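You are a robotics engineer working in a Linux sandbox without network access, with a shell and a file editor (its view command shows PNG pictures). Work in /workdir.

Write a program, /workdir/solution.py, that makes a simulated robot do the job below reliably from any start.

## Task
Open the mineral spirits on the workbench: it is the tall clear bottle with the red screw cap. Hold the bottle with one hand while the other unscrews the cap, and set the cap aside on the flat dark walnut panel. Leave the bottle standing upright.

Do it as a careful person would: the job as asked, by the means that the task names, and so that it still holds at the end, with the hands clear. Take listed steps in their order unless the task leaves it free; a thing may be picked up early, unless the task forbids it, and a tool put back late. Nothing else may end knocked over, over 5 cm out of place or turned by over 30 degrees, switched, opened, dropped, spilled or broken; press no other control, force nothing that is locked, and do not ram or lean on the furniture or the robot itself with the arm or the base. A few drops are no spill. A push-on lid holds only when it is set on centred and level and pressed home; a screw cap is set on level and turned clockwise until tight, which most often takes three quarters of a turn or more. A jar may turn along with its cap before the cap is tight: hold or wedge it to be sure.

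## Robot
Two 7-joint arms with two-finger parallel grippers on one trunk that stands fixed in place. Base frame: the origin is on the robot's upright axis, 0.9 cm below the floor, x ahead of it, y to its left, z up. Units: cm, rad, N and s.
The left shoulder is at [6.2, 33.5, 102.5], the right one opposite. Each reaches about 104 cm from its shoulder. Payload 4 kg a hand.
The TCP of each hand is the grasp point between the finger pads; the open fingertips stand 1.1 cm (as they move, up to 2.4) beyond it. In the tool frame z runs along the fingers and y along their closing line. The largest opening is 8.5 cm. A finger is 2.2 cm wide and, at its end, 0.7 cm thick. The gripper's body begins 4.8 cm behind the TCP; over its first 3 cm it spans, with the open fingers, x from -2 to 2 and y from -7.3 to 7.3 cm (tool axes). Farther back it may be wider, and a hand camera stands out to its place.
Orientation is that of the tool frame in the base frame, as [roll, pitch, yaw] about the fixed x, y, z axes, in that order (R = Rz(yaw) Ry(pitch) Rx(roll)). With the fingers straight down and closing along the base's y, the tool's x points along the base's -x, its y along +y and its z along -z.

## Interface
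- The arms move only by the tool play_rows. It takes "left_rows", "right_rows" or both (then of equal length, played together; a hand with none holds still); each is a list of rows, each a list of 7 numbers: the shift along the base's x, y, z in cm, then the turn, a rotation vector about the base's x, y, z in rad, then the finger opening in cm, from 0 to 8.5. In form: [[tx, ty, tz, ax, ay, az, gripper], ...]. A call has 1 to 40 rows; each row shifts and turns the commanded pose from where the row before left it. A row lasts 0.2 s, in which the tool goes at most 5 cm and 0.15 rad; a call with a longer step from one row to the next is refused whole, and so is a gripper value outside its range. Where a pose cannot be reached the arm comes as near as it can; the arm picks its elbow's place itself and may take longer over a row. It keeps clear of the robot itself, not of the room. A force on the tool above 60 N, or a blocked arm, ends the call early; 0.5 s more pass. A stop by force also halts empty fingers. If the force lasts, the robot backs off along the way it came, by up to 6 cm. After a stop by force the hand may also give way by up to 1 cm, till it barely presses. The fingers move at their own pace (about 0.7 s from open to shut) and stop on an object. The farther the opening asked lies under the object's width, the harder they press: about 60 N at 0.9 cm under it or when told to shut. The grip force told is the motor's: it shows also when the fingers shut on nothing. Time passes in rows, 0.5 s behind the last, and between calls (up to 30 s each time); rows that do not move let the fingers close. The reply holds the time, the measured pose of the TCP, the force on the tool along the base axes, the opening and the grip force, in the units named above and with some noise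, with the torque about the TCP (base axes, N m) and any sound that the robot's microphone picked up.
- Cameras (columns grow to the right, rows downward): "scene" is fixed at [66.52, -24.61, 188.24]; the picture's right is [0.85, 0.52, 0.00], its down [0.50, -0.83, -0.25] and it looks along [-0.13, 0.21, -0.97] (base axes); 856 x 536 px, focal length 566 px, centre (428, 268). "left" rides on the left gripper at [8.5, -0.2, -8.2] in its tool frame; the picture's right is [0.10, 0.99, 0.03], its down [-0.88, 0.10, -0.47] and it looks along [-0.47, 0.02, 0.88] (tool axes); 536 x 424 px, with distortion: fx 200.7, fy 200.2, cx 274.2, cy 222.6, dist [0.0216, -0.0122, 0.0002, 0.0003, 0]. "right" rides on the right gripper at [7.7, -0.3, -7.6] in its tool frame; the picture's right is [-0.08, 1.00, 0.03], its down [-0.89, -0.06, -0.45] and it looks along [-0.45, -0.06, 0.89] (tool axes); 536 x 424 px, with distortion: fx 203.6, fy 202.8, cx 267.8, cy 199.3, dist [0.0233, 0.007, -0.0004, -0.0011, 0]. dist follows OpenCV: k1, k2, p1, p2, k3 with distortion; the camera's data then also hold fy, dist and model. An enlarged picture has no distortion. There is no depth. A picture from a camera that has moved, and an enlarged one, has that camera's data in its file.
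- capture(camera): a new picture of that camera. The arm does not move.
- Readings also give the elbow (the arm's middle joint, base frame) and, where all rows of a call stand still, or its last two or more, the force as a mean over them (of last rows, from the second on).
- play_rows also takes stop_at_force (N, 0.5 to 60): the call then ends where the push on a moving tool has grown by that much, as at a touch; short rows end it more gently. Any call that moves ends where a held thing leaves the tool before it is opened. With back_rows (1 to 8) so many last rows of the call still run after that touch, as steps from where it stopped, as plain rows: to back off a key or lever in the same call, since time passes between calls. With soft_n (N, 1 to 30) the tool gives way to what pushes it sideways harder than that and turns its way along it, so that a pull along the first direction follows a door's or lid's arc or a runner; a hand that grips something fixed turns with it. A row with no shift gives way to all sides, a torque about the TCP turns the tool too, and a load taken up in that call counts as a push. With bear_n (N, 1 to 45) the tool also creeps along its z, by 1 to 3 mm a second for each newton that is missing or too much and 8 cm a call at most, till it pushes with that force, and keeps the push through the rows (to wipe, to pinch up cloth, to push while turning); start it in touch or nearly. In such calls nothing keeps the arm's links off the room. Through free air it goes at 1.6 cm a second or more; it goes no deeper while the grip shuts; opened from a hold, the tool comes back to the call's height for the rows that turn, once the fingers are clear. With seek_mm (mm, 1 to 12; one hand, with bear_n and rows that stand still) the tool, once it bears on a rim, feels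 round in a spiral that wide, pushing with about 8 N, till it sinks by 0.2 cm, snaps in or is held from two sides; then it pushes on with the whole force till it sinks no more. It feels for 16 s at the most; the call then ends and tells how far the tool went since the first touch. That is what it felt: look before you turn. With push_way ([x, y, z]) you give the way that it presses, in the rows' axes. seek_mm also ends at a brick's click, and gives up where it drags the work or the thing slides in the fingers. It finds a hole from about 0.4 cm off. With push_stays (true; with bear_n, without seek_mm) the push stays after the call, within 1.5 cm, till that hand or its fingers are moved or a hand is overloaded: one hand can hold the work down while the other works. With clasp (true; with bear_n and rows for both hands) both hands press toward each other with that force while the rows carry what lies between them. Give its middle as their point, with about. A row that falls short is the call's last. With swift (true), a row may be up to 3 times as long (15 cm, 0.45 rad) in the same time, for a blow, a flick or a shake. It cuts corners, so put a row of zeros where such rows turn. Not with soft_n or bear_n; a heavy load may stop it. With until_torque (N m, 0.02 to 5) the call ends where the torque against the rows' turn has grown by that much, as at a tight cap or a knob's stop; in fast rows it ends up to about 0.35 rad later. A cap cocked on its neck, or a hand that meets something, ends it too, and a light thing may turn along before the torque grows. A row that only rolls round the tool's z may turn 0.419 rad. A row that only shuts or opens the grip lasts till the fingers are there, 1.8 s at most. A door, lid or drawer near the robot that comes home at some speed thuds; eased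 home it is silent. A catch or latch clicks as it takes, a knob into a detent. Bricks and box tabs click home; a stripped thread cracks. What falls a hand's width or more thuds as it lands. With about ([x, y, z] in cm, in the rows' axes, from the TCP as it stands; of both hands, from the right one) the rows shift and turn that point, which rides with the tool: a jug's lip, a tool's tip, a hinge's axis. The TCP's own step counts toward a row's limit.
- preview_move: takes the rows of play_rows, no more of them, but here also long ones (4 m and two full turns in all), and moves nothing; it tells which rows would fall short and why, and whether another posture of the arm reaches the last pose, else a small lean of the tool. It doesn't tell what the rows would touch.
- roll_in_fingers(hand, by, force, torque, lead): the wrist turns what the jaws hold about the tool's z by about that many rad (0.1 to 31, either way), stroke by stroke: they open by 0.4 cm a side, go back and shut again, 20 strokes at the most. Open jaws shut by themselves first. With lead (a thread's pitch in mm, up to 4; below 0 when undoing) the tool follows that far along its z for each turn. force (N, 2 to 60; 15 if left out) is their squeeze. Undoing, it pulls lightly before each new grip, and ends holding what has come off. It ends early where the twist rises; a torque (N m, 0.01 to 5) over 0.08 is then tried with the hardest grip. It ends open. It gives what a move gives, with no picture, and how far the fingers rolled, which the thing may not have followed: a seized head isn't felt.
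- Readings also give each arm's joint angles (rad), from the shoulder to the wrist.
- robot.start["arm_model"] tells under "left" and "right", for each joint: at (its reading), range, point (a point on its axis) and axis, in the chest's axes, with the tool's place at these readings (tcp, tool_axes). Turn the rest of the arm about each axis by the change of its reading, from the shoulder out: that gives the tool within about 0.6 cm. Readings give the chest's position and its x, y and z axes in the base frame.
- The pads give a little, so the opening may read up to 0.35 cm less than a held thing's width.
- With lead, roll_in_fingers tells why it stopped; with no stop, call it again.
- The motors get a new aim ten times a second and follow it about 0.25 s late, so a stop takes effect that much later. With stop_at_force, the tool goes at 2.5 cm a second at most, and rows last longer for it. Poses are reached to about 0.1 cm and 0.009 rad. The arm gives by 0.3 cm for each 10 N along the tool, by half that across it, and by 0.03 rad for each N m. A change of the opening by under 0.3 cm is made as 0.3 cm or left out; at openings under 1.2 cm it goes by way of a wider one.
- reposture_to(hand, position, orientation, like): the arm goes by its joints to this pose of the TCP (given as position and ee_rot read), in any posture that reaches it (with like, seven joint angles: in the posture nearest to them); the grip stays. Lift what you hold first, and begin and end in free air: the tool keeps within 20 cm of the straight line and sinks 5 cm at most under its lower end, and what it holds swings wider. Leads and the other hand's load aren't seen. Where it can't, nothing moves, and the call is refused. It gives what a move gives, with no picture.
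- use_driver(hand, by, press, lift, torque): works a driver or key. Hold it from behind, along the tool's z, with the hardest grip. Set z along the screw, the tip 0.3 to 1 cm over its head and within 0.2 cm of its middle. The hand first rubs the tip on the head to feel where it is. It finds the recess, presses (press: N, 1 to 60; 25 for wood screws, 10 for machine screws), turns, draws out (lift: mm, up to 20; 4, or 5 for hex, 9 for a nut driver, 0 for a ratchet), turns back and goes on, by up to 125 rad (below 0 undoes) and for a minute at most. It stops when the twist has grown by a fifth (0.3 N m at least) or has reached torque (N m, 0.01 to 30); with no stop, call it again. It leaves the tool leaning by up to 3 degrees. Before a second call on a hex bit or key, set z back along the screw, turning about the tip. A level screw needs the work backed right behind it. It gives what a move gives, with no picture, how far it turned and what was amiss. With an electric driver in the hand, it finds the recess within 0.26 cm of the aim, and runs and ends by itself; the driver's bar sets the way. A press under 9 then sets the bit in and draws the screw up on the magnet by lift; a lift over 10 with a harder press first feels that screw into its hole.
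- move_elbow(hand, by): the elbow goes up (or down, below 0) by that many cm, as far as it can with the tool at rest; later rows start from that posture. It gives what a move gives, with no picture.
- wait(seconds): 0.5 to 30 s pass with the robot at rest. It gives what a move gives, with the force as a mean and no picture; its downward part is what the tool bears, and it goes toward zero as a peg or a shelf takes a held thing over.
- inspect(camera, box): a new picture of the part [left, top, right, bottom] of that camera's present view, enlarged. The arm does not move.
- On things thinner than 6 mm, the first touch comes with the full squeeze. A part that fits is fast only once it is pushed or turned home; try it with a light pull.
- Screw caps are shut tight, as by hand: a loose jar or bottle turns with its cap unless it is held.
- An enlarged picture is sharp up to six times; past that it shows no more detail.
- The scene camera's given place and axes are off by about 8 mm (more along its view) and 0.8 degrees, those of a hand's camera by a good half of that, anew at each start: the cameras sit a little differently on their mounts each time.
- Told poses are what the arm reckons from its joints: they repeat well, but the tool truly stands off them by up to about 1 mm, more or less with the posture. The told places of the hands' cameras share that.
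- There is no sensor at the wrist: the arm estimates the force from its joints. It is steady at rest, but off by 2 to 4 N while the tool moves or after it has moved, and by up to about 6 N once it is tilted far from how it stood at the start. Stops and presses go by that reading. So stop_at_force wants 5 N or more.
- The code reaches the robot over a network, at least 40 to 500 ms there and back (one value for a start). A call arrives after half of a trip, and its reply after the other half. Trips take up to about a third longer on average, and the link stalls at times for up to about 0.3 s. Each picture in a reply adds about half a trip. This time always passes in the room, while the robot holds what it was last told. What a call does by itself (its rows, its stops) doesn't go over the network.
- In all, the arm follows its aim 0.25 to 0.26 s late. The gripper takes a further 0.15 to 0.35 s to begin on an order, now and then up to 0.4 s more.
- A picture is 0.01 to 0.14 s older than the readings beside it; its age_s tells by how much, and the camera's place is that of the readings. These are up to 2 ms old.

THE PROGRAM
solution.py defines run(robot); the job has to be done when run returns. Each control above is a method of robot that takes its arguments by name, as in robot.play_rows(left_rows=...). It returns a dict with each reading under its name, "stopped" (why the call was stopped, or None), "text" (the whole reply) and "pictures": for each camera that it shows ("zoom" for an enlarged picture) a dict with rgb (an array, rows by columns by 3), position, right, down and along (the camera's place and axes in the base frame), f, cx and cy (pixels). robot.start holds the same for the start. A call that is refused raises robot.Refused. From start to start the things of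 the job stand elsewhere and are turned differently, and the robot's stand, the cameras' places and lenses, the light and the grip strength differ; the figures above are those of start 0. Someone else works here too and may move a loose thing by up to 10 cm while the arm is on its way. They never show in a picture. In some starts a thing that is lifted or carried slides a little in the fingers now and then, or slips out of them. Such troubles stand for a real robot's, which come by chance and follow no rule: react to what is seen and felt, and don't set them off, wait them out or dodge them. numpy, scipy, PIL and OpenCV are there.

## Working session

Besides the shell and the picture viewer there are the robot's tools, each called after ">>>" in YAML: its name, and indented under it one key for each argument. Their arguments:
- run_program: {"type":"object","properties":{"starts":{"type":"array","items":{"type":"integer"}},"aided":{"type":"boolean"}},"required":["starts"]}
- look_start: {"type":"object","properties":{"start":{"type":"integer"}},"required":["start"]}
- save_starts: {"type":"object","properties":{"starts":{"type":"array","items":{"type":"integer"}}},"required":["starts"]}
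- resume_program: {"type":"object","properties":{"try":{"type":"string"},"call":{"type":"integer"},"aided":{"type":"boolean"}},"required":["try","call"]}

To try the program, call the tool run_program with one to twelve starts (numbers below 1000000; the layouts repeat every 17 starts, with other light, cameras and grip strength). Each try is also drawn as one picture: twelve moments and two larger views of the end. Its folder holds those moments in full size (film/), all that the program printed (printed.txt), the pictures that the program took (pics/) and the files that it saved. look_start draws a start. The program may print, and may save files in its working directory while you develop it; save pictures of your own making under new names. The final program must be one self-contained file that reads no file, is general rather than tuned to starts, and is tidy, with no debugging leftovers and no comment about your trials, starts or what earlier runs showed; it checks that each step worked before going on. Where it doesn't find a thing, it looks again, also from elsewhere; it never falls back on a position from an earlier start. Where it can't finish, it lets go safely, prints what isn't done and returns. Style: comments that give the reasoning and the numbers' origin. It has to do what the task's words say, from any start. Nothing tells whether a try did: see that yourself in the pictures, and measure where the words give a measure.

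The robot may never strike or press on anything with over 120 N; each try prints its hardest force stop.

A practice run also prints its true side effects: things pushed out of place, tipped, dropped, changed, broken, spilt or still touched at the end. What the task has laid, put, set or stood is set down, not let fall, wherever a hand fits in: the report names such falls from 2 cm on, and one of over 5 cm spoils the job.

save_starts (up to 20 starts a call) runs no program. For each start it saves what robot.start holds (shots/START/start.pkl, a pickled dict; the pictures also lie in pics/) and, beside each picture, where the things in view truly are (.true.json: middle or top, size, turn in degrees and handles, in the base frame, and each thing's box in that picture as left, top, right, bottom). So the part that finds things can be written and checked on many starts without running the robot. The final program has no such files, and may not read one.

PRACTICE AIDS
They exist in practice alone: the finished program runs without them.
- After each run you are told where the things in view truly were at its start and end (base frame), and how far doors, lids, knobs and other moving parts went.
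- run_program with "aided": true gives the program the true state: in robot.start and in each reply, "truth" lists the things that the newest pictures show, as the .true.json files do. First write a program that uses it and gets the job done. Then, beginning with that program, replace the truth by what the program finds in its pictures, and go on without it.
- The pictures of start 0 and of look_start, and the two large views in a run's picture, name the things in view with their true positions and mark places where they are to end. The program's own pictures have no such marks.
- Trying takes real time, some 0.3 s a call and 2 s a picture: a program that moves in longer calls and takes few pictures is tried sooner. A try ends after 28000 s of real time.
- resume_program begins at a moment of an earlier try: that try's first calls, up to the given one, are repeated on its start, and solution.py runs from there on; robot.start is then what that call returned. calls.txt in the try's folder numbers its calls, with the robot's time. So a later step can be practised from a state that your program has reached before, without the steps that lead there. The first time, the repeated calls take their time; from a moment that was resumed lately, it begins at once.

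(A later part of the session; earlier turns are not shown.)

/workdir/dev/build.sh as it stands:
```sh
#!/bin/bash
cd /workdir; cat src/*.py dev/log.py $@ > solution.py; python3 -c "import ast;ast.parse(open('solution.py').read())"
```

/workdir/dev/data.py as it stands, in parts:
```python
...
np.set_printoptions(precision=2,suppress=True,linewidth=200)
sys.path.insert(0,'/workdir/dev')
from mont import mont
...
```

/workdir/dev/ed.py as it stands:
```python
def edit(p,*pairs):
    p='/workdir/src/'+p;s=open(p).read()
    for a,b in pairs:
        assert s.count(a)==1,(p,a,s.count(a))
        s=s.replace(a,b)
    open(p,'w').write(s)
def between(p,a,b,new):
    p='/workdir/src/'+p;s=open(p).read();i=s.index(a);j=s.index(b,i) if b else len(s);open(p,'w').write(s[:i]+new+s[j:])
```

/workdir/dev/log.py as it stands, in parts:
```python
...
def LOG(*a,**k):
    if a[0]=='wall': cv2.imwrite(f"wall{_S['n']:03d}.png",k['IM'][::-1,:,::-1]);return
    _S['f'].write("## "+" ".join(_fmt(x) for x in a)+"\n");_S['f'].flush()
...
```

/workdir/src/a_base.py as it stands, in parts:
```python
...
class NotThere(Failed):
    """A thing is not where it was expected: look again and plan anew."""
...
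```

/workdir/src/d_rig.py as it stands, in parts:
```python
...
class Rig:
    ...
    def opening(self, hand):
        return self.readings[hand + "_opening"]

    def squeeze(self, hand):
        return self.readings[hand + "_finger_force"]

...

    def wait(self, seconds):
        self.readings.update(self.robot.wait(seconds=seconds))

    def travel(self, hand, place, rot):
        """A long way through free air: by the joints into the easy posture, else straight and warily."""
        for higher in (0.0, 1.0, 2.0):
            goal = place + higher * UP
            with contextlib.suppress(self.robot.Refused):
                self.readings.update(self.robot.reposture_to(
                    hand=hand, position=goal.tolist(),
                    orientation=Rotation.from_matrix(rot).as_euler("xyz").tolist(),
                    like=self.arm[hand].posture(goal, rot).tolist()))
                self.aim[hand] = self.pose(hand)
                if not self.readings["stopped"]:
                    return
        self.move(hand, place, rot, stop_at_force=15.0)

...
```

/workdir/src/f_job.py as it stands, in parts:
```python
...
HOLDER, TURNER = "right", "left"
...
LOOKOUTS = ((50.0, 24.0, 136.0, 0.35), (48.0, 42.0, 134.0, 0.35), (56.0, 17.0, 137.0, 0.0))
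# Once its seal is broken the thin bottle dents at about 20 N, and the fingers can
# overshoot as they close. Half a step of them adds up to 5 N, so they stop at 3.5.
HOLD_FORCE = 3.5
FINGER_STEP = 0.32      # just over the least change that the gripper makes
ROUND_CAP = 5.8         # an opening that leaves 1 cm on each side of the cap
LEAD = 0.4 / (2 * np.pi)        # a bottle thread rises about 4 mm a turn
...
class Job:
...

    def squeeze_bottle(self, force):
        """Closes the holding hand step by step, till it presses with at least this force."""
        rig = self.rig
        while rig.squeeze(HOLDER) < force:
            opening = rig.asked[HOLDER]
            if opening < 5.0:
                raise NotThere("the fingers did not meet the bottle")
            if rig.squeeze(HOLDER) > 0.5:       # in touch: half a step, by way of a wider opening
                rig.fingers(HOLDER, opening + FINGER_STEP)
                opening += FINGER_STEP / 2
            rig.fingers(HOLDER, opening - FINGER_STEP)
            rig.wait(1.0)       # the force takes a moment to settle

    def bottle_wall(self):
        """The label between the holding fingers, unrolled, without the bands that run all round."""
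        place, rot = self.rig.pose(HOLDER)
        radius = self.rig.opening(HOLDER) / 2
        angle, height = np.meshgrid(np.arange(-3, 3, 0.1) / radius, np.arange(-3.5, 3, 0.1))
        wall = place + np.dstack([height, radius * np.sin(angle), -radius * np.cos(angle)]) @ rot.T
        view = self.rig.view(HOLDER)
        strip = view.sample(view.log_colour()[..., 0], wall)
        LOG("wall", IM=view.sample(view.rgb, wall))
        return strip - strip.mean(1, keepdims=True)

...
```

```bash
cd /workdir; cat src/e_plan.py; cat dev/log.py; cat dev/p_sq4.py; cat dev/sum.sh; cat dev/sq.py; cat dev/ed.py
```

```text
# ------------------------------------------------------------------ planning

# The hand as balls (x, y, z in tool axes, radius): fingers, knuckles, palm,
# the box under it, the cameras on it and the wrist.
HAND_BALLS = np.array(
    [[0, y * side, z, r] for side in (-1, 1) for y, z, r in ((5, -0.5, 1.7), (5.2, -3.5, 2), (5, -6.5, 2.6))]
    + [[0, 0, -9, 4.2], [-3, 0, -12, 3.5], [7.5, 0, -10, 3.5], [6, -2, -16.5, 3.2], [6, 2, -16.5, 3.2]]
    + [[0, 0, z, 5] for z in range(-15, -36, -5)])
STAND_OFF = 13.0        # from the bottle's axis, where the holding hand comes down
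CLEAR = 129.0           # a level hand at this height passes over a bottle on a high bench
HOVER = 5.0             # over the panel, where feeling for it begins: pictures tell its height to 3 cm
ENOUGH_ROOM = 4.0       # covers what the carved clutter misses of a thing


def room(arm, poses, obstacles):
    """The least gap between hand or forearm at these poses and a tree of points."""
    hand = np.array([place + HAND_BALLS[:, :3] @ rot.T for place, rot in poses])
    wrist = hand[:, -2:-1]
    forearm = wrist + (arm.shoulder - wrist) * np.c_[0.1:0.55:0.1]      # at its lowest: stretched
    gaps = obstacles.query(np.hstack([hand, forearm]), distance_upper_bound=10.0)[0]
    return min((gaps - np.r_[HAND_BALLS[:, 3], [5.0] * 5]).min(), ENOUGH_ROOM)


def bottle_shell(top, bench):
    """Points on the widest bottle that the hand could take, with its shoulder and neck."""
    return cKDTree([[*top[:2], z] + heading(angle) * np.interp(top[2] - z, [3, 7], [2, WIDE / 2])
                    for z in np.linspace(bench, top[2], 18) for angle in np.arange(0, 6.2, 0.4)])


def cap_grip(top, azimuth, pitch):
    """The pose in which the pads' middles hold the upper 1.8 cm of the cap, clear of what is below.

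    Shut on a cap, the pads' lowest corners stand 2.2 cm beyond the TCP and 1.1 cm under it.
    """
    rot = hand_axes(azimuth, pitch)
    return top - 0.4 * heading(azimuth) - (1.8 + rot[2] @ [-1.1, 0.0, 2.2]) * UP, rot


def look_pose(top, azimuth, pitch, roll=0.0, distance=10.0):
    """A pose that points the fingers at the cap, which their camera then sees between them."""
    rot = hand_axes(azimuth, pitch, roll)
    return top - distance * rot[:, 2], rot


def above(arm, place, rot):
    """The pose at the clear height over this one; a stretched arm has to draw back for it."""
    for back in range(0, 60, 2):
        high = np.r_[place[:2] - back * rot[:2, 2], CLEAR]
        if arm.reaches(high, rot):
            break
    return high, rot


def plan_hold(arm, top, bench, limit, obstacles):
    """A level grip on the bottle's straight part, at an azimuth over `limit`: the other hand's side."""
    place = np.r_[top[:2], bench + 0.45 * (top[2] - bench)]
    liked, options = arm.azimuth_to(top) + 0.4, []
    for azimuth in np.arange(limit, 1.55, 0.05):
        rot = hand_axes(azimuth, 0.05)
        way = [(place - back * heading(azimuth), rot) for back in np.linspace(0, STAND_OFF, 5)]
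        # Coming down, the arm is folded most at the shoulder's level.
        if arm.reaches(*way[0]) and arm.reaches(np.r_[way[-1][0][:2], arm.shoulder[2]], rot):
            options.append((room(arm, way, obstacles) - 3.0 * abs(azimuth - liked), azimuth))
    if not options:
        raise Failed("the bottle is out of the holding hand's reach")
    return place, max(options)[1]


def plan_strokes(arm, top, limit, obstacles):
    """Pitch of the turning hand, and the azimuths between which it swings round the cap.

    The cap is too far and too high for a grip from above. A pitch of 0.6 keeps the
    hand over the other one and later over the panel; a far bottle allows only less.
    """
    options = []
    for pitch in np.arange(0.6, 0.05, -0.05):
        azimuths = [azimuth for azimuth in arm.azimuth_to(top) + np.arange(-0.7, 0.71, 0.05)
                    if azimuth < limit and arm.reaches(*cap_grip(top + 4.0 * UP, azimuth, pitch))]
        gaps = [room(arm, [cap_grip(top, azimuth, pitch)], obstacles) for azimuth in azimuths]
        for i, j in itertools.combinations(range(len(azimuths)), 2):
            first, last = azimuths[i], azimuths[j]
            if 0.2 < last - first < 0.91:
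                aside = abs((first + last) / 2 - arm.azimuth_to(top))
                options.append((np.log(last - first) + 2.0 * pitch - 0.3 * aside
                                + 0.3 * min(2.0, *gaps[i:j + 1]), pitch, first, last))
    if not options:
        raise Failed("the cap is out of the turning hand's reach")
    return max(options)[1:]


def landings(panel):
    """Places for the hand over the panel's long axis, each with its cost: the middle is best."""
    return [(panel.point(share) + (1.0 + CAP_HEIGHT + HOVER) * UP, 5.0 * abs(share))
            for share in (0.0, -0.3, 0.3, -0.6, 0.6)]


def plan_carry(arm, pose, panel, bottle, others):
    """Poses that take the hand from `pose` to a place over the panel, or None.

    The way may stay level till the hand is past the bottle. At its end the hand
    has a pitch of 0.5 or more, so that its underside clears the panel.
    """
    start, fingers = pose[0], pose[1][:, 2]
    azimuth, pitch = np.arctan2(fingers[1], fingers[0]), -np.arcsin(fingers[2])
    best, best_way = -np.inf, None
    for (goal, cost), turn, end_pitch, level in itertools.product(
            landings(panel), (0.0, 0.15, 0.3, 0.5, 0.7, -0.15, -0.3),
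            {max(pitch, 0.5), 0.5}, (0.0, 0.15, 0.3, 0.45)):
        score = -cost - 2.0 * abs(turn) - 4.0 * abs(end_pitch - pitch) - 2.0 * level
        if score + 1.5 * ENOUGH_ROOM <= best:
            continue
        way = []
        for share in np.linspace(0, 1, 31)[1:]:
            across, down = min(share / (1 - level), 1.0), np.interp(share, [level, 1], [0, 1])
            way.append((start + (goal - start) * [across, across, down],
                        hand_axes(azimuth + (arm.azimuth_to(goal) + turn - azimuth) * across,
                                  pitch + (end_pitch - pitch) * across)))
        if all(arm.reaches(*step) for step in way[3:]):     # where it starts is given
            gap = room(arm, way[3:], bottle)
            score += gap + 0.5 * room(arm, way[3:], others)
            if gap > 1.0 and score > best:
                best, best_way = score, way
    return best_way


def plan_pick(arms, top, panel, bottle, others):
    """The hand, its azimuth and its pitch to take up a loose cap that is to go to the panel.

    A flatter hand reaches farther; below a pitch of 0.36 its underside meets the bench.
    """
    options = []
    for (hand, arm), pitch, turn in itertools.product(arms.items(), (0.36, 0.5, 0.7, 0.9, 1.1),
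                                                      np.arange(-0.9, 0.91, 0.15)):
        azimuth = arm.azimuth_to(top) + turn
        grips = [cap_grip(top + height * UP, azimuth, pitch) for height in (0.0, 3.0)]
        poses = grips + [look_pose(top, azimuth, pitch)]
        if all(arm.reaches(*pose) for pose in grips) and room(arm, poses, bottle) > 0.0:
            ends = [(goal, hand_axes(arm.azimuth_to(goal), max(pitch, 0.5))) for goal, _ in landings(panel)]
            delivers = any(arm.reaches(*end) and room(arm, [end], bottle) > 1.0 for end in ends)
            # Beside the panel, a finger that comes down on it stops the hand too high.
            tips = top + np.c_[[-3.5, 3.5]] * heading(azimuth + np.pi / 2)
            astride = np.ptp(np.clip(panel.outside(np.vstack([tips, top])), -2.0, 2.0))
            score = (room(arm, poses, bottle) + 0.5 * room(arm, poses, others)
                     + pitch - 2.0 * abs(turn) - astride)
            options.append((delivers, score, hand, azimuth, pitch))
    if not options:
        raise Failed("the cap lies where no hand can take it")
    return max(options)[2:]


# ---- development logging
_S={}
def _fmt(a):
    if isinstance(a,(float,np.floating)): return f"{a:.2f}"
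    if isinstance(a,(list,tuple,np.ndarray)): return "["+" ".join(_fmt(x) for x in a)+"]"
    return str(a)
def LOG(*a,**k):
    if a[0]=='wall': cv2.imwrite(f"wall{_S['n']:03d}.png",k['IM'][::-1,:,::-1]);return
    _S['f'].write("## "+" ".join(_fmt(x) for x in a)+"\n");_S['f'].flush()
class _Proxy:
    def __init__(s,r): s._r=r;s.start=r.start;s.Refused=r.Refused
    def __getattr__(s,n):
        fn=getattr(s._r,n)
        def call(**k):
            f=_S['f'];h='left' if 'left_rows' in k else 'right' if 'right_rows' in k else k.get('hand')
            _S['n']+=1
            try: r=fn(**k)
            except s._r.Refused as e:
                f.write(f"{_S['n']} {n} {h} REFUSED {e}\n");f.flush();raise
            t=f"{_S['n']} {r.get('clock',0):.1f} {n[:4]} {h or k.get('camera')}"
            if h:
                t+=f" n{len(k.get(h+'_rows',[]))} p{_fmt(r[h+'_position'])} q{np.round(r[h+'_joint angles'],1).tolist()}".replace(',','')
                for g in HANDS: t+=f" |{g[0]} F{np.round(r[g+'_ft_force']).astype(int).tolist()} Tz{r[g+'_torque'][2]:.2f} o{r[g+'_opening']:.2f}/{r[g+'_finger_force']:.0f}".replace(',','')
            for x in r.get('truth',[]):
                if x['name'] in('lid','mineral spirits'): t+=f" {x['name'][:3]}{x['centre']} y{x['yaw']:.0f} t{x['tilt']}".replace(',','')
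            if r.get('stopped'): t+=" STOP "+str(r['stopped'])
            for l in r['text'].split('\n'):
                if any(w in l for w in('heard','reach','short','near','clear')): t+=" TXT "+l[:200]
            f.write(t+"\n");f.flush();return r
        return call
_run=run
def run(robot):
    _S['f']=open('log.txt','w');_S['n']=0
    _run(_Proxy(robot))
import numpy as np
def run(robot):
    rng=np.random.default_rng(3);f=open('sq.txt','w');S={'w':robot.wait(seconds=.5)}
    def go(*os):
        r=robot.play_rows(right_rows=[[0,0,0,0,0,0,o] for o in os]);w=S['w']=robot.wait(seconds=.7)
        return w['right_opening'],w['right_finger_force'],bool(r['stopped']) or abs(r['right_opening']-w['right_opening'])>.1
    for step,relax,force,n in MODES:
      nb=0;E=[];FF=[]
      for k in range(n):
        go(8.5);w=S['w'];c=[t for t in w['truth'] if t['name']=='mineral spirits'][0]['centre'];d=np.array(c)-w['right_position']
        if np.hypot(*d[:2])>.25: robot.play_rows(right_rows=[[d[0],d[1],0,0,0,0,8.5]])
        o,F,_=go(W+rng.uniform(0,.3));out=[f"{o:.2f}"]
        while F<force and o>W-1.2:
            a=o-step;o,F,bad=go(*([a]*ROWS+[a+relax]));out.append(f"{a:.2f}:{o:.2f}/{F:.1f}"+'!'*bad);nb+=bad;E.append(o-a)
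        FF.append(F);f.write(f"{step} {relax} {force} {' '.join(out)}\n");f.flush()
      print(step,relax,force,'bad',nb,'err',np.round(np.percentile(E,[0,50,90,100]),2),'F',np.round(np.percentile(FF,[0,50,100]),1))
MODES=[(.27,0,3.5,40),(.27,.1,3.5,30),(.27,.1,6,30),(.27,0,6,15)]
#!/bin/bash
for d in $(ls -d /workdir/runs/$1_* | sort -t t -k3 -n); do echo -n "$(basename $d): "; grep -h '##\|REFUSED\|STOP\|TXT' $d/log.txt | grep -v '^[13] [0-9.]* play\|## check \[-\?0.0[0-4] -\?0.0[0-4]\|stroke None\|## miss\|## alike 0.9\|## alike 1\|## held\|## let go\|## left it\|## open\|lift None\|carried None\|as much as was asked' | sed -E 's/ n[0-9]+ p\[.*(STOP|TXT)/ \1/; s/## //' | cut -c1-${2:-130} | tr '\n' ';'; cat $d/printed.txt | tail -2; echo; done
import re,glob,sys
for d in sorted(sum([glob.glob(f'/workdir/runs/{a}_*') for a in sys.argv[1:]],[])):
    L=open(d+'/log.txt').read().split('\n');out=[];rel=None;t0=None;held=False
    for l in L:
        m=re.search(r'min\[.*?\] y(-?\d+).*lid\[.*?\] y(-?\d+)',l)
        if m and rel is None: rel=(int(m[2])-int(m[1]))%360
        o=re.search(r'\|r .*? o([\d.]+/\d+)',l);t=re.match(r'\d+ ([\d.]+) play',l)
        if l.startswith('## held'): held=True;out.append('||')
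        if l.startswith('## let go'): break
        if o and ' right n1 ' in l and not held and not o[1].endswith('/0'): out.append(o[1]+f'({float(t[1])-t0:.1f})')
        elif o and held and ' left n1 ' not in l and (not out or out[-1]!=o[1]): out.append(o[1])
        if t: t0=float(t[1])
    print(d[-8:],'rel',rel,' '.join(out[:16]))
def edit(p,*pairs):
    p='/workdir/src/'+p;s=open(p).read()
    for a,b in pairs:
        assert s.count(a)==1,(p,a,s.count(a))
        s=s.replace(a,b)
    open(p,'w').write(s)
def between(p,a,b,new):
    p='/workdir/src/'+p;s=open(p).read();i=s.index(a);j=s.index(b,i) if b else len(s);open(p,'w').write(s[:i]+new+s[j:])
```

```bash
cd /workdir; mkdir -p old/src_v4; cp src/*.py old/src_v4/; cd dev; cat > /tmp/e.py <<'EOF'
import sys; sys.path.insert(0,'/workdir/dev')
from ed import *
between('d_rig.py','    def wait(self, seconds):','    def travel(','''    def nudge_fingers(self, hand):
        """Closes the fingers by their least step, and waits for the force to settle."""
        goal = self.opening(hand) - 0.27        # a change of 0.2 to 0.3 cm is made as 0.3
        # Jaws that are stopped 1 mm short press on with 20 N or more, and in touch they sag by
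        # about that much. So the last row asks for 1 mm less travel: too little to move them.
        self.asked[hand] = goal + 0.1 * (self.squeeze(hand) > 0.7)
        rows = [[0.0] * 6 + [opening] for opening in (goal, goal, self.asked[hand])]
        self.robot.play_rows(**{hand + "_rows": rows})
        self.readings.update(self.robot.wait(seconds=0.7))

''')
between('f_job.py','    def squeeze_bottle(','    def bottle_wall(','''    def squeeze_bottle(self, force):
        """Closes the holding hand step by step, till it presses with at least this force."""
        for _ in range(20):
            if self.rig.squeeze(HOLDER) >= force:
                return
            if self.rig.opening(HOLDER) < 5.0:      # narrower than any such bottle
                break
            self.rig.nudge_fingers(HOLDER)
            LOG("nudged", self.rig.asked[HOLDER], self.rig.opening(HOLDER), self.rig.squeeze(HOLDER))
        raise NotThere("the fingers did not meet the bottle")

''')
edit('f_job.py',('''# Once its seal is broken the thin bottle dents at about 20 N, and the fingers can
# overshoot as they close. Half a step of them adds up to 5 N, so they stop at 3.5.
HOLD_FORCE = 3.5
FINGER_STEP = 0.32      # just over the least change that the gripper makes
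''','''# The thin bottle dents at about 20 N. One step of the fingers adds up to 10 N, so they stop at 3.
HOLD_FORCE = 3.0
'''))
EOF
python3 /tmp/e.py; grep -n "rig.wait\|FINGER_STEP" ../src/*.py; ./build.sh
```

```text
(no output)
```

>>> run_program:
  starts: [9,5,14,7]
  aided: true

```text
start 9: the program ran to its end; ended at 698 s after 446 calls; force stops 0; side effects: none; picture: runs/059_start9/film.png
truly, at the start (base frame, cm): mineral spirits middle [64.1, 6.0, 92.8], turned -62.0 degrees; walnut back panel middle [71.3, -17.9, 82.4], turned 79.0 degrees; lid middle [64.1, 6.0, 103.4], turned -8.0 degrees; vice screw bar middle [55.6, 21.7, 85.9], turned to 0.0 degrees (shut 0.0, open 200.0); vice jaw middle [62.5, 20.9, 88.1], slid to 0.0 (shut 0.0, open 7.4)
truly, at the end (base frame, cm): mineral spirits middle [64.1, 6.0, 92.8], turned -62.0 degrees; walnut back panel middle [71.3, -17.9, 82.4], turned 79.0 degrees; lid middle [64.1, 6.0, 103.4], turned -8.0 degrees
truly, parts that move: vice screw bar turns from 0 (shut) to 200 (open) degrees: 0 at the start, 0 to 0 on the way, 0 at the end; vice jaw slides from 0 (shut) to 74 (open) mm: 0 at the start, 0 to 0 on the way, 0 at the end; water spray bottle trigger turns from 0 (shut) to 20 (open) degrees: -0 at the start, -0 to -0 on the way, -0 at the end; left workbench drawer slides from 0 (shut) to 357 (open) mm: 0 at the start, 0 to 0 on the way, 0 at the end
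Looking again: the fingers did not meet the bottle.
Looking again: the fingers did not meet the bottle.
Looking again: the fingers did not meet the bottle.
Looking again: the fingers did not meet the bottle.
Looking again: the fingers did not meet the bottle.
Looking again: the fingers did not meet the bottle.
Stopped, as the things were not found. Not done: hold the bottle, unscrew the cap, let go of the bottle, set the cap on the panel

start 5: the program ran to its end; ended at 655 s after 446 calls; force stops 0; side effects: none; picture: runs/059_start5/film.png
truly, at the start (base frame, cm): mineral spirits middle [70.4, 15.5, 103.0], turned 59.0 degrees; walnut back panel middle [83.0, -21.3, 91.5], turned 165.0 degrees; vice screw bar middle [51.1, 28.5, 95.3], turned to -0.0 degrees (shut 0.0, open 200.0); vice jaw middle [58.7, 29.2, 97.7], slid to -0.0 (shut 0.0, open 8.2); lid middle [70.4, 15.5, 114.8], turned 132.0 degrees
truly, at the end (base frame, cm): mineral spirits middle [70.4, 15.5, 103.0], turned 59.0 degrees; walnut back panel middle [83.0, -21.3, 91.5], turned 165.0 degrees; lid middle [70.4, 15.5, 114.8], turned 132.0 degrees; vice jaw middle [58.7, 29.2, 97.7], slid to -0.0 (shut 0.0, open 8.2); vice screw bar middle [51.1, 28.5, 95.3], turned to -0.0 degrees (shut 0.0, open 200.0)
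truly, parts that move: vice screw bar turns from 0 (shut) to 200 (open) degrees: -0 at the start, -0 to -0 on the way, -0 at the end; vice jaw slides from 0 (shut) to 82 (open) mm: -0 at the start, -0 to -0 on the way, -0 at the end; water spray bottle trigger turns from 0 (shut) to 20 (open) degrees: -0 at the start, -0 to -0 on the way, -0 at the end; left workbench drawer slides from 0 (shut) to 394 (open) mm: 0 at the start, 0 to 0 on the way, 0 at the end
Looking again: the fingers did not meet the bottle.
Looking again: the fingers did not meet the bottle.
Looking again: the fingers did not meet the bottle.
Looking again: the fingers did not meet the bottle.
Looking again: the fingers did not meet the bottle.
Looking again: the fingers did not meet the bottle.
Stopped, as the things were not found. Not done: hold the bottle, unscrew the cap, let go of the bottle, set the cap on the panel

start 14: the program ran to its end; ended at 762 s after 446 calls; force stops 0; side effects: none; picture: runs/059_start14/film.png
truly, at the start (base frame, cm): mineral spirits middle [71.7, 5.0, 92.7], turned -101.0 degrees; walnut back panel middle [76.9, -16.8, 82.3], turned 89.0 degrees; vice screw bar middle [50.9, 28.7, 85.7], turned to 0.0 degrees (shut 0.0, open 200.0); vice jaw middle [57.8, 29.5, 87.9], slid to 0.0 (shut 0.0, open 7.4); lid middle [71.7, 5.0, 103.3], turned -101.0 degrees
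truly, at the end (base frame, cm): mineral spirits middle [71.7, 5.0, 92.7], turned -101.0 degrees; walnut back panel middle [76.9, -16.8, 82.3], turned 89.0 degrees; lid middle [71.7, 5.0, 103.3], turned -101.0 degrees
truly, parts that move: vice screw bar turns from 0 (shut) to 200 (open) degrees: 0 at the start, 0 to 0 on the way, 0 at the end; vice jaw slides from 0 (shut) to 74 (open) mm: 0 at the start, 0 to 0 on the way, 0 at the end; water spray bottle trigger turns from 0 (shut) to 20 (open) degrees: -0 at the start, -0 to -0 on the way, -0 at the end; left workbench drawer slides from 0 (shut) to 358 (open) mm: 0 at the start, 0 to 0 on the way, 0 at the end
Looking again: the fingers did not meet the bottle.
Looking again: the fingers did not meet the bottle.
Looking again: the fingers did not meet the bottle.
Looking again: the fingers did not meet the bottle.
Looking again: the fingers did not meet the bottle.
Looking again: the fingers did not meet the bottle.
Stopped, as the things were not found. Not done: hold the bottle, unscrew the cap, let go of the bottle, set the cap on the panel

start 7: the program ran to its end; ended at 667 s after 446 calls; force stops 0; side effects: none; picture: runs/059_start7/film.png
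truly, at the start (base frame, cm): mineral spirits middle [88.6, 0.0, 97.4], turned -5.0 degrees; walnut back panel middle [77.2, -30.5, 86.6], turned 34.0 degrees; vice screw bar middle [57.0, 23.7, 90.1], turned to -0.0 degrees (shut 0.0, open 200.0); vice jaw middle [64.3, 23.5, 92.4], slid to -0.0 (shut 0.0, open 7.7)
truly, at the end (base frame, cm): mineral spirits middle [88.6, 0.0, 97.4], turned -5.0 degrees; walnut back panel middle [77.2, -30.5, 86.6], turned 34.0 degrees
truly, parts that move: vice screw bar turns from 0 (shut) to 200 (open) degrees: -0 at the start, -0 to -0 on the way, -0 at the end; vice jaw slides from 0 (shut) to 77 (open) mm: -0 at the start, -0 to -0 on the way, -0 at the end; water spray bottle trigger turns from 0 (shut) to 20 (open) degrees: -0 at the start, -0 to -0 on the way, -0 at the end; left workbench drawer slides from 0 (shut) to 371 (open) mm: 0 at the start, 0 to 0 on the way, 0 at the end
Looking again: the fingers did not meet the bottle.
Looking again: the fingers did not meet the bottle.
Looking again: the fingers did not meet the bottle.
Looking again: the fingers did not meet the bottle.
Looking again: the fingers did not meet the bottle.
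Looking again: the fingers did not meet the bottle.
Stopped, as the things were not found. Not done: hold the bottle, unscrew the cap, let go of the bottle, set the cap on the panel
```

```bash
cd /workdir; grep -m6 nudged runs/059_start9/log.txt; grep -m3 nudged runs/059_start5/log.txt; grep -c . runs/059_start9/log.txt; grep -h "REFUSED\|STOP" runs/059_*/log.txt | sed -E 's/ n[0-9]+ p\[.*(STOP|TXT)/ \1/' | cut -c1-160 | sed -E 's/^[0-9]+ [0-9.]* ?//' | sort | uniq -c | sort -rn | head
```

```text
## nudged 8.25 8.52 0.10
## nudged 8.25 8.52 0.10
## nudged 8.25 8.52 0.10
## nudged 8.25 8.52 0.00
## nudged 8.25 8.52 0.10
## nudged 8.25 8.52 0.00
## nudged 8.24 8.51 0.00
## nudged 8.24 8.51 0.10
## nudged 8.24 8.51 0.00
620
```

```bash
cd /workdir/dev; cat > /tmp/e.py <<'EOF'
import sys; sys.path.insert(0,'/workdir/dev')
from ed import *
between('d_rig.py','    def nudge_fingers(','    def travel(','''    def fingers_gently(self, hand, opening):
        """Closes on something that gives, and waits for the force to settle."""
        # Jaws that are stopped 1 mm short press on with 20 N or more, and in touch they sag by
        # about that much. So the last row asks for 1 mm more: too little to move them.
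        self.asked[hand] = opening + 0.1 * (self.squeeze(hand) > 0.7)
        rows = [[0.0] * 6 + [value] for value in (opening, opening, self.asked[hand])]
        self.robot.play_rows(**{hand + "_rows": rows})
        self.readings.update(self.robot.wait(seconds=0.7))

''')
between('f_job.py','    def squeeze_bottle(','    def bottle_wall(','''    def squeeze_bottle(self, force):
        """Closes the holding hand step by step, till it presses with at least this force."""
        rig, opening = self.rig, WIDE
        while rig.squeeze(HOLDER) < force:
            # The gripper makes such a step as 0.3 cm or leaves it out; then ask for a little more.
            opening = min(rig.opening(HOLDER) - 0.27, opening - 0.05)
            if opening < 5.0:       # narrower than any such bottle
                raise NotThere("the fingers did not meet the bottle")
            rig.fingers_gently(HOLDER, opening)
            LOG("nudged", opening, rig.opening(HOLDER), rig.squeeze(HOLDER))

''')
EOF
python3 /tmp/e.py; ./build.sh
```

```text
(no output)
```

>>> run_program:
  starts: [9,5,14,7]
  aided: true

```text
start 9: the program ran to its end; ended at 180 s after 125 calls; force stops 0; side effects: none; picture: runs/060_start9/film.png
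truly, at the start (base frame, cm): mineral spirits middle [64.1, 6.0, 92.8], turned -62.0 degrees; walnut back panel middle [71.3, -17.9, 82.4], turned 79.0 degrees; lid middle [64.1, 6.0, 103.4], turned -8.0 degrees; vice screw bar middle [55.6, 21.7, 85.9], turned to 0.0 degrees (shut 0.0, open 200.0); vice jaw middle [62.5, 20.9, 88.1], slid to 0.0 (shut 0.0, open 7.4)
truly, at the end (base frame, cm): mineral spirits middle [64.1, 6.0, 92.8], turned -62.0 degrees; walnut back panel middle [71.3, -17.9, 82.4], turned 79.0 degrees
truly, parts that move: vice screw bar turns from 0 (shut) to 200 (open) degrees: 0 at the start, 0 to 0 on the way, 0 at the end; vice jaw slides from 0 (shut) to 74 (open) mm: 0 at the start, 0 to 0 on the way, 0 at the end; water spray bottle trigger turns from 0 (shut) to 20 (open) degrees: -0 at the start, -0 to -0 on the way, -0 at the end; left workbench drawer slides from 0 (shut) to 357 (open) mm: 0 at the start, 0 to 0 on the way, 0 at the end
Done: the bottle is open and its cap lies on the walnut panel.

start 5: the program ran to its end; ended at 176 s after 123 calls; force stops 0; side effects: none; picture: runs/060_start5/film.png
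truly, at the start (base frame, cm): mineral spirits middle [70.4, 15.5, 103.0], turned 59.0 degrees; walnut back panel middle [83.0, -21.3, 91.5], turned 165.0 degrees; vice screw bar middle [51.1, 28.5, 95.3], turned to -0.0 degrees (shut 0.0, open 200.0); vice jaw middle [58.7, 29.2, 97.7], slid to -0.0 (shut 0.0, open 8.2); lid middle [70.4, 15.5, 114.8], turned 132.0 degrees
truly, at the end (base frame, cm): mineral spirits middle [70.5, 15.6, 103.0], turned 59.0 degrees; walnut back panel middle [83.0, -21.3, 91.5], turned 165.0 degrees; vice jaw middle [58.7, 29.2, 97.7], slid to -0.0 (shut 0.0, open 8.2); vice screw bar middle [51.1, 28.5, 95.3], turned to -0.0 degrees (shut 0.0, open 200.0)
truly, parts that move: vice screw bar turns from 0 (shut) to 200 (open) degrees: -0 at the start, -0 to -0 on the way, -0 at the end; vice jaw slides from 0 (shut) to 82 (open) mm: -0 at the start, -0 to -0 on the way, -0 at the end; water spray bottle trigger turns from 0 (shut) to 20 (open) degrees: -0 at the start, -0 to -0 on the way, -0 at the end; left workbench drawer slides from 0 (shut) to 394 (open) mm: 0 at the start, 0 to 0 on the way, 0 at the end
Done: the bottle is open and its cap lies on the walnut panel.

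start 14: the program ran to its end; ended at 230 s after 140 calls; force stops 0; side effects: none; picture: runs/060_start14/film.png
truly, at the start (base frame, cm): mineral spirits middle [71.7, 5.0, 92.7], turned -101.0 degrees; walnut back panel middle [76.9, -16.8, 82.3], turned 89.0 degrees; vice screw bar middle [50.9, 28.7, 85.7], turned to 0.0 degrees (shut 0.0, open 200.0); vice jaw middle [57.8, 29.5, 87.9], slid to 0.0 (shut 0.0, open 7.4); lid middle [71.7, 5.0, 103.3], turned -101.0 degrees
truly, at the end (base frame, cm): mineral spirits middle [72.0, 5.4, 92.7], turned -52.0 degrees; walnut back panel middle [76.9, -16.8, 82.3], turned 89.0 degrees
truly, parts that move: vice screw bar turns from 0 (shut) to 200 (open) degrees: 0 at the start, 0 to 0 on the way, 0 at the end; vice jaw slides from 0 (shut) to 74 (open) mm: 0 at the start, 0 to 0 on the way, 0 at the end; water spray bottle trigger turns from 0 (shut) to 20 (open) degrees: -0 at the start, -0 to -0 on the way, -0 at the end; left workbench drawer slides from 0 (shut) to 358 (open) mm: 0 at the start, 0 to 0 on the way, 0 at the end; right workbench drawer slides from 0 (shut) to 358 (open) mm: 0 at the start, 0 to 0 on the way, 0 at the end
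The bottle turned with its cap: holding it harder.
Done: the bottle is open and its cap lies on the walnut panel.

start 7: the program ran to its end; ended at 199 s after 135 calls; force stops 0; side effects: white spirit broken; picture: runs/060_start7/film.png
truly, at the start (base frame, cm): mineral spirits middle [88.6, 0.0, 97.4], turned -5.0 degrees; walnut back panel middle [77.2, -30.5, 86.6], turned 34.0 degrees; vice screw bar middle [57.0, 23.7, 90.1], turned to -0.0 degrees (shut 0.0, open 200.0); vice jaw middle [64.3, 23.5, 92.4], slid to -0.0 (shut 0.0, open 7.7)
truly, at the end (base frame, cm): mineral spirits middle [88.9, 0.1, 97.4], turned -2.0 degrees; walnut back panel middle [77.2, -30.5, 86.6], turned 34.0 degrees
truly, parts that move: vice screw bar turns from 0 (shut) to 200 (open) degrees: -0 at the start, -0 to -0 on the way, -0 at the end; vice jaw slides from 0 (shut) to 77 (open) mm: -0 at the start, -0 to -0 on the way, -0 at the end; water spray bottle trigger turns from 0 (shut) to 20 (open) degrees: -0 at the start, -0 to -0 on the way, -0 at the end; left workbench drawer slides from 0 (shut) to 371 (open) mm: 0 at the start, 0 to 0 on the way, 0 at the end; right workbench drawer slides from 0 (shut) to 371 (open) mm: 0 at the start, 0 to 0 on the way, 0 at the end
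Done: the bottle is open and its cap lies on the walnut panel.
```

```bash
cd /workdir; for s in 9 5 14 7; do echo "== $s"; grep "nudged\|held\|alike 0.[0-7]" runs/060_start$s/log.txt | cut -c4-60 | tr '\n' ';'; echo; done; python3 dev/sq.py 060 | cut -c1-250; grep -n -B3 -A3 "held" runs/060_start7/log.txt | cut -c1-250 | head -30; cat dev/lg.sh
```

```text
== 9
nudged 8.25 8.52 0.00;nudged 8.20 8.24 0.10;nudged 7.97 7.92 0.00;nudged 7.65 7.64 0.10;nudged 7.37 7.32 0.10;nudged 7.05 7.04 0.00;nudged 6.77 6.80 4.60;held 1.01;
== 5
nudged 8.24 8.51 0.10;nudged 8.19 8.25 0.10;nudged 7.98 7.92 0.00;nudged 7.65 7.64 0.10;nudged 7.37 7.35 2.70;nudged 7.08 7.12 6.60;held 1.38;
== 14
nudged 8.26 8.53 0.10;nudged 8.21 8.24 0.10;nudged 7.97 7.92 0.20;nudged 7.65 7.63 0.00;nudged 7.36 7.31 0.00;nudged 7.04 7.06 0.90;nudged 6.79 6.80 4.90;held 0.81;alike 0.75;alike 0.75;alike 0.68;nudged 6.79 6.80 3.60;nudged 6.53 6.55 11.10;
== 7
nudged 8.25 8.52 0.10;nudged 8.20 8.25 0.00;nudged 7.98 7.92 0.00;nudged 7.65 7.63 0.10;nudged 7.36 7.33 0.10;nudged 7.06 7.07 1.90;nudged 6.80 6.92 0.80;nudged 6.65 6.77 2.20;nudged 6.50 6.65 1.20;nudged 6.38 6.53 2.60;nudged 6.26 6.44 1.50;nudged 6.17 6.21 8.10;held 0.77;
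_start14 rel 0 || 6.80/4 6.80/5 7.06/0 7.06/1 7.06/0 6.80/3 6.55/11 6.55/12 6.55/11 6.55/12 6.55/11 6.55/10 6.52/10 6.55/11 6.55/10
0_start5 rel 73 || 7.12/7 7.12/6 7.12/7 7.12/6 7.12/7 7.12/6 7.12/5 7.12/6 8.51/0
0_start7 rel 35 || 6.21/8 6.21/9 6.21/8 6.21/7 6.21/9 6.21/8 8.52/0
0_start9 rel 54 || 6.80/4 6.80/5 6.80/4 6.80/5 6.80/4 6.80/5 8.48/0
75-## nudged 6.17 6.21 8.10
76-56 0.0 insp left min[88.9 0.2 97.4] y-2 t0 lid[88.9 0.2 108.4] y33 t0
77-## check [0.30 0.22 0.00] 0.01
78:## held 0.77
79-## plan 0.55 -0.83 0.07
80-57 93.2 play left n3 p[88.60 0.40 113.87] q[0.1 1.0 -0.6 0.4 -0.0 0.9 0.7] |l F[-1 2 0] Tz-0.09 o5.85/0 |r F[-1 1 -6] Tz-0.01 o6.21/8 min[88.9 0.2 97.4] y-2 t0 lid[88.9 0.2 108.4] y33 t0
81-58 94.8 play left n5 p[88.61 0.47 109.89] q[0.0 1.0 -0.7 0.6 -0.0 0.7 0.7] |l F[0 2 2] Tz-0.11 o5.85/0 |r F[-1 1 -6] Tz-0.01 o6.21/8 min[88.9 0.2 97.4] y-2 t0 lid[88.9 0.2 108.4] y33 t0
#!/bin/bash
# lg.sh RUNDIR FROM TO
awk -v a=$2 -v b=$3 '$1+0==a{p=1} $1+0>b{p=0} p' /workdir/runs/$1/log.txt | grep -v " capt \| insp " | sed -E 's/ q\[[^]]*\]//; s/ Tz-?[0-9.]+//g; s/play //; s/stopped in //' | cut -c1-${4:-200}
```

```bash
cd /workdir; dev/lg.sh 060_start7 28 56 230; echo; dev/lg.sh 060_start14 44 72 200
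```

```text
28 49.7 right n2 p[83.91 -4.60 97.05] |l F[-2 3 1] o8.52/0 |r F[0 2 -2] o8.52/0 min[88.6 0.0 97.4] y-5 t0 lid[88.6 0.0 108.4] y30 t0
## check [0.01 -0.00 0.00] 0.00
30 52.6 right n10 p[88.66 -0.10 97.08] |l F[-2 3 1] o8.52/0 |r F[0 2 -2] o8.52/0 min[88.6 0.0 97.4] y-5 t0 lid[88.6 0.0 108.4] y30 t0
## check [0.00 -0.01 0.00] 0.01
32 54.0 right n3 p[88.65 -0.08 97.09] |l F[-2 3 1] o8.52/0 |r F[0 2 -2] o8.52/0 min[88.6 0.0 97.4] y-5 t0 lid[88.6 0.0 108.4] y30 t0
33 55.3 wait None min[88.6 0.0 97.4] y-5 t0 lid[88.6 0.0 108.4] y30 t0
## nudged 8.25 8.52 0.10
34 56.6 right n3 p[88.65 -0.08 97.09] |l F[-2 3 1] o8.52/0 |r F[0 2 -2] o8.25/0 min[88.6 0.0 97.4] y-5 t0 lid[88.6 0.0 108.4] y30 t0
35 57.9 wait None min[88.6 0.0 97.4] y-5 t0 lid[88.6 0.0 108.4] y30 t0
## nudged 8.20 8.25 0.00
36 59.1 right n3 p[88.65 -0.08 97.09] |l F[-2 3 1] o8.52/0 |r F[0 2 -2] o7.92/0 min[88.6 0.0 97.4] y-5 t0 lid[88.6 0.0 108.4] y30 t0
37 60.4 wait None min[88.6 0.0 97.4] y-5 t0 lid[88.6 0.0 108.4] y30 t0
## nudged 7.98 7.92 0.00
38 61.6 right n3 p[88.65 -0.08 97.10] |l F[-2 3 1] o8.52/0 |r F[0 2 -2] o7.63/0 min[88.6 0.0 97.4] y-5 t0 lid[88.6 0.0 108.4] y30 t0
39 63.0 wait None min[88.6 0.0 97.4] y-5 t0 lid[88.6 0.0 108.4] y30 t0
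## nudged 7.65 7.63 0.10
40 64.2 right n3 p[88.65 -0.08 97.09] |l F[-2 3 1] o8.52/0 |r F[0 2 -2] o7.33/0 min[88.6 0.0 97.4] y-5 t0 lid[88.6 0.0 108.4] y30 t0
41 65.5 wait None min[88.6 0.0 97.4] y-5 t0 lid[88.6 0.0 108.4] y30 t0
## nudged 7.36 7.33 0.10
42 66.8 right n3 p[88.62 -0.06 97.10] |l F[-2 3 1] o8.52/0 |r F[0 3 -2] o7.07/2 min[88.6 0.0 97.4] y-5 t0 lid[88.6 0.0 108.4] y30 t0
43 68.1 wait None min[88.7 0.0 97.4] y-5 t0 lid[88.7 0.0 108.4] y30 t0
## nudged 7.06 7.07 1.90
44 70.9 right n3 p[88.62 -0.09 97.02] |l F[-2 3 1] o8.52/0 |r F[1 1 -4] o6.92/1 min[88.7 0.0 97.4] y-5 t1 lid[88.6 0.1 108.4] y30 t1
45 72.2 wait None min[88.7 0.0 97.4] y-5 t0 lid[88.7 0.0 108.4] y30 t0
## nudged 6.80 6.92 0.80
46 75.0 right n3 p[88.63 -0.09 97.23] |l F[-2 3 1] o8.52/0 |r F[1 1 1] o6.77/2 min[88.8 0.0 97.4] y-4 t0 lid[88.7 0.1 108.4] y31 t0
47 76.3 wait None min[88.8 0.0 97.4] y-4 t0 lid[88.7 0.1 108.4] y31 t0
## nudged 6.65 6.77 2.20
48 79.1 right n3 p[88.62 -0.12 96.95] |l F[-2 3 1] o8.52/0 |r F[0 2 -5] o6.68/2 min[88.8 0.1 97.4] y-4 t0 lid[88.8 0.1 108.4] y31 t0
49 80.4 wait None min[88.8 0.1 97.4] y-3 t0 lid[88.8 0.1 108.4] y32 t0
## nudged 6.50 6.65 1.20
50 83.1 right n3 p[88.65 -0.14 97.22] |l F[-2 3 1] o8.52/0 |r F[-1 2 0] o6.53/2 min[88.9 0.1 97.4] y-3 t0 lid[88.9 0.1 108.4] y32 t0
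51 84.4 wait None min[88.9 0.1 97.4] y-3 t0 lid[88.9 0.1 108.4] y32 t0
## nudged 6.38 6.53 2.60
52 87.2 right n3 p[88.61 -0.11 97.00] |l F[-2 3 1] o8.52/0 |r F[0 1 -3] o6.44/2 min[88.9 0.2 97.4] y-2 t0 lid[88.8 0.2 108.4] y33 t0 TXT heard: crack
53 88.5 wait None min[88.9 0.2 97.4] y-2 t0 lid[88.9 0.2 108.4] y33 t0
## nudged 6.26 6.44 1.50
54 89.9 right n3 p[88.62 -0.13 97.02] |l F[-2 3 1] o8.52/0 |r F[-1 1 -5] o6.21/8 min[88.9 0.2 97.4] y-2 t0 lid[88.9 0.2 108.4] y33 t0
55 91.2 wait None min[88.9 0.2 97.4] y-2 t0 lid[88.9 0.2 108.4] y33 t0
## nudged 6.17 6.21 8.10
## check [0.30 0.22 0.00] 0.01
## held 0.77
## plan 0.55 -0.83 0.07

44 77.6 right n3 p[71.67 4.96 92.74] |l F[0 -1 -1] o8.53/0 |r F[0 -1 -1] o6.80/4 min[71.7 5.0 92.7] y-101 t0 lid[71.7 5.0 103.3] y-101 t0
45 79.0 wait None min[71.7 5.0 92.7] y-101 t0 lid[71.7 5.0 103.3] y-101 t0
## nudged 6.79 6.80 4.90
## check [0.02 0.05 0.00] 0.01
## held 0.81
## plan 0.60 -0.85 0.05
47 81.0 left n3 p[71.39 5.37 108.62] |l F[0 1 -1] o5.83/0 |r F[0 -1 -1] o6.80/4 min[71.7 5.0 92.7] y-101 t0 lid[71.7 5.0 103.3] y-101 t0
48 82.7 left n5 p[71.43 5.29 104.65] |l F[-1 0 0] o5.83/0 |r F[0 -1 -1] o6.80/5 min[71.7 5.0 92.7] y-101 t0 lid[71.7 5.0 103.3] y-101 t0
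## miss [-0.02 -0.06 -0.07]
49 84.5 left n1 p[71.35 5.40 104.73] |l F[1 2 0] o3.17/82 |r F[0 -1 -1] o6.80/5 min[71.7 5.0 92.7] y-100 t0 lid[71.7 5.0 103.3] y-100 t0
51 86.8 left n3 p[71.10 5.01 104.72] |l F[-2 0 1] o3.17/82 |r F[1 1 -1] o7.06/0 min[71.5 4.7 92.7] y-85 t0 lid[71.5 4.7 103.3] y-84 t0
## alike 0.75
53 88.7 left n3 p[71.21 5.11 104.67] |l F[0 -2 0] o3.17/82 |r F[1 1 -1] o7.06/0 min[71.7 4.9 92.7] y-67 t0 lid[71.7 4.9 103.3] y-67 t0
## alike 0.75
55 90.5 left n3 p[71.29 5.24 104.66] |l F[1 1 0] o3.17/82 |r F[0 2 -1] o7.06/1 min[71.8 5.3 92.7] y-50 t0 lid[71.8 5.2 103.3] y-49 t0
## alike 0.68
57 92.4 left n1 p[71.24 5.00 104.55] |l F[-2 1 -2] o5.80/0 |r F[0 2 -2] o7.06/0 min[71.8 5.3 92.7] y-50 t0 lid[71.9 5.2 103.3] y-49 t0
58 96.0 left n9 p[71.44 5.36 104.77] |l F[-1 1 -1] o5.80/0 |r F[0 3 -2] o7.06/0 min[71.8 5.3 92.7] y-50 t0 lid[71.9 5.2 103.3] y-49 t0
## miss [-0.01 0.01 0.01]
59 97.3 right n3 p[71.65 5.07 92.71] |l F[-1 1 -1] o5.80/0 |r F[-1 3 -2] o6.80/3 min[71.9 5.3 92.7] y-50 t0 lid[71.9 5.2 103.3] y-49 t0
60 98.8 wait None min[71.9 5.3 92.7] y-50 t0 lid[71.9 5.2 103.3] y-49 t0
## nudged 6.79 6.80 3.60
61 100.5 right n3 p[71.68 5.02 92.72] |l F[-1 1 -1] o5.80/0 |r F[-1 3 -3] o6.55/11 min[71.9 5.3 92.7] y-50 t0 lid[72.0 5.2 103.3] y-49 t0
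62 102.0 wait None min[71.9 5.3 92.7] y-50 t0 lid[72.0 5.2 103.3] y-49 t0
## nudged 6.53 6.55 11.10
63 104.2 left n1 p[71.54 5.51 104.80] |l F[0 3 0] o3.17/82 |r F[-2 0 -2] o6.55/12 min[71.9 5.2 92.7] y-50 t1 lid[71.8 5.1 103.3] y-50 t1
65 106.3 left n3 p[71.41 5.33 104.81] |l F[2 2 1] o3.17/81 |r F[-2 -2 -2] o6.55/12 min[71.9 5.2 92.7] y-50 t1 lid[71.8 5.0 103.3] y-33 t1
## alike 0.99
67 108.2 left n3 p[71.41 5.28 104.76] |l F[1 1 1] o3.17/82 |r F[-2 0 -2] o6.55/12 min[71.9 5.2 92.7] y-50 t0 lid[71.9 5.1 103.3] y-15 t0
## alike 0.97
69 110.0 left n3 p[71.36 5.12 104.76] |l F[3 1 0] o3.17/81 |r F[-2 1 -2] o6.55/11 min[71.9 5.2 92.7] y-50 t0 lid[71.8 5.1 103.4] y2 t0
## alike 0.98
71 112.7 left n1 p[71.24 5.11 104.67] |l F[0 0 -1] o5.80/0 |r F[-1 2 -2] o6.55/11 min[71.9 5.2 92.7] y-50 t0 lid[71.9 5.2 103.3] y2 t0
72 116.2 left n9 p[71.43 5.40 104.85] |l F[0 0 -1] o5.80/0 |r F[-1 2 -2] o6.55/11 min[71.9 5.2 92.7] y-50 t0 lid[71.9 5.2 103.3] y2 t0
## miss [-0.02 0.05 0.03]
```

```bash
cd /workdir; python3 dev/sq.py 040 041 042 043 044 045 046 | cut -c1-150 | sed 's/rel [0-9A-Za-z]*//' | awk -F'\\|\\|' '{print $1}' | head -70; ls runs | sed 's/_start.*//' | uniq | tr '\n' ' '; ls runs/060_start7; head -3 runs/060_start7/calls.txt | cut -c1-300; sed -n 44,45p runs/060_start7/calls.txt | cut -c1-400
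```

```text
start112  7.00/1(2.9) 6.53/8(2.6) 
start113  7.29/4(3.3) 6.98/8(3.0) 
0_start2  7.62/4(3.0) 7.31/9(2.8) 
1_start0  6.96/2(3.0) 6.70/6(2.8) 
1_start1  7.56/4(3.0) 7.24/10(3.3) 
1_start3  7.28/5(3.1) 7.07/10(3.0) 
1_start4  6.99/2(2.8) 6.28/28(2.7) 
1_start5  7.52/2(3.0) 7.28/4(2.9) 6.99/10(2.9) 
1_start6  7.24/1(3.0) 7.00/2(2.9) 6.72/6(3.1) 
1_start7  7.24/1(3.0) 6.44/25(3.0) 6.36/38(2.6) 
1_start8  6.96/1(3.8) 6.76/4(4.0) 6.55/7(3.6) 
2_start0  6.92/1(3.2) 6.73/4(2.8) 6.44/12(2.9) 
_start10  6.91/1(3.2) 6.59/8(3.3) 
_start12  7.57/1(2.9) 7.29/4(2.7) 7.14/6(2.8) 
_start13  6.96/2(2.7) 6.68/10(2.7) 
_start14  6.55/8(3.2) 
2_start4  6.97/2(2.8) 6.65/8(2.8) 
2_start6  7.00/2(2.9) 6.33/22(3.1) 6.43/8(3.6) 
2_start7  7.24/1(3.0) 6.95/2(0.6) 6.68/1(3.6) 6.68/2(0.8) 6.44/9(4.3) 6.44/8(0.8) 
2_start8  6.96/1(3.8) 6.73/4(3.7) 6.55/8(3.6) 
2_start9  6.96/1(2.9) 6.64/1(3.4) 6.64/2(0.8) 6.36/1(3.5) 6.36/4(0.8) 5.84/49(3.7) 
003 004 005 006 007 008 009 010 011 012 013 014 015 016 017 018 019 020 021 022 023 024 025 026 027 028 029 030 031 032 033 034 035 036 037 038 039 040 041 042 043 044 045 046 047 048 049 050 051 052 053 054 055 056 057 058 059 060 calls.txt
film
film.png
log.txt
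pics
printed.txt
solution.py
wall060.png
wall062.png
wall064.png
wall066.png
wall070.png
wall072.png
wall074.png
wall076.png
wall080.png
wall082.png
wall084.png
wall086.png
wall090.png
wall092.png
wall094.png
wall096.png
wall100.png
wall102.png
wall104.png
wall106.png
wall110.png
wall112.png
wall114.png
wall115.png
wall117.png
1 1.2 s play_rows
2 8.4 s reposture_to
3 9.8 s play_rows
44 70.9 s play_rows
45 72.2 s waitTraceback (most recent call last):
  File "/workdir/dev/sq.py", line 3, in <module>
    L=open(d+'/log.txt').read().split('\n');out=[];rel=None;t0=None;held=False
      ~~~~^^^^^^^^^^^^^^
FileNotFoundError: [Errno 2] No such file or directory: '/workdir/runs/043_start9/log.txt'
```

```bash
cd /workdir; for d in runs/04[7-9]_* runs/05[0-8]_*; do echo "$d: $(ls $d | tr '\n' ' ') $(wc -c < $d/sq.txt 2>/dev/null)"; done 2>/dev/null; ls dev
```

```text
runs/047_start5: calls.txt film film.png printed.txt solution.py  
runs/048_start5: calls.txt film film.png printed.txt solution.py  
runs/049_start5: calls.txt film film.png printed.txt solution.py  
runs/050_start5: calls.txt film film.png pics printed.txt solution.py  
runs/051_start5: calls.txt film film.png log.txt pics printed.txt solution.py  
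runs/052_start9: calls.txt film film.png pics printed.txt solution.py  
runs/053_start5: calls.txt film film.png pics printed.txt solution.py sq.txt  4395
runs/054_start5: calls.txt film film.png pics printed.txt solution.py  
runs/055_start9: calls.txt film film.png pics printed.txt solution.py sq.txt  34904
runs/056_start9: calls.txt film film.png pics printed.txt solution.py sq.txt  9061
runs/057_start9: calls.txt film film.png pics printed.txt solution.py sq.txt  7313
runs/058_start5: calls.txt film film.png pics printed.txt solution.py sq.txt  23320
build.sh
common.py
data.py
ed.py
ends.py
kin.py
lg.sh
log.py
mont.py
p_az.py
p_catch.py
p_drop.py
p_flat.py
p_head.py
p_rel.py
p_scan.py
p_sq.py
p_sq2.py
p_sq3.py
p_sq4.py
p_stroke.py
p_turn.py
p_var.py
probe_base.py
rec.sh
rel.py
show.py
sq.py
sq2.py
sq3.py
sum.sh
t_bench.py
t_cap.py
t_col.py
t_hold.py
t_hull.py
t_lay.py
t_loose.py
t_mv.py
t_pan2.py
t_panel.py
t_red.py
t_stress.py
```

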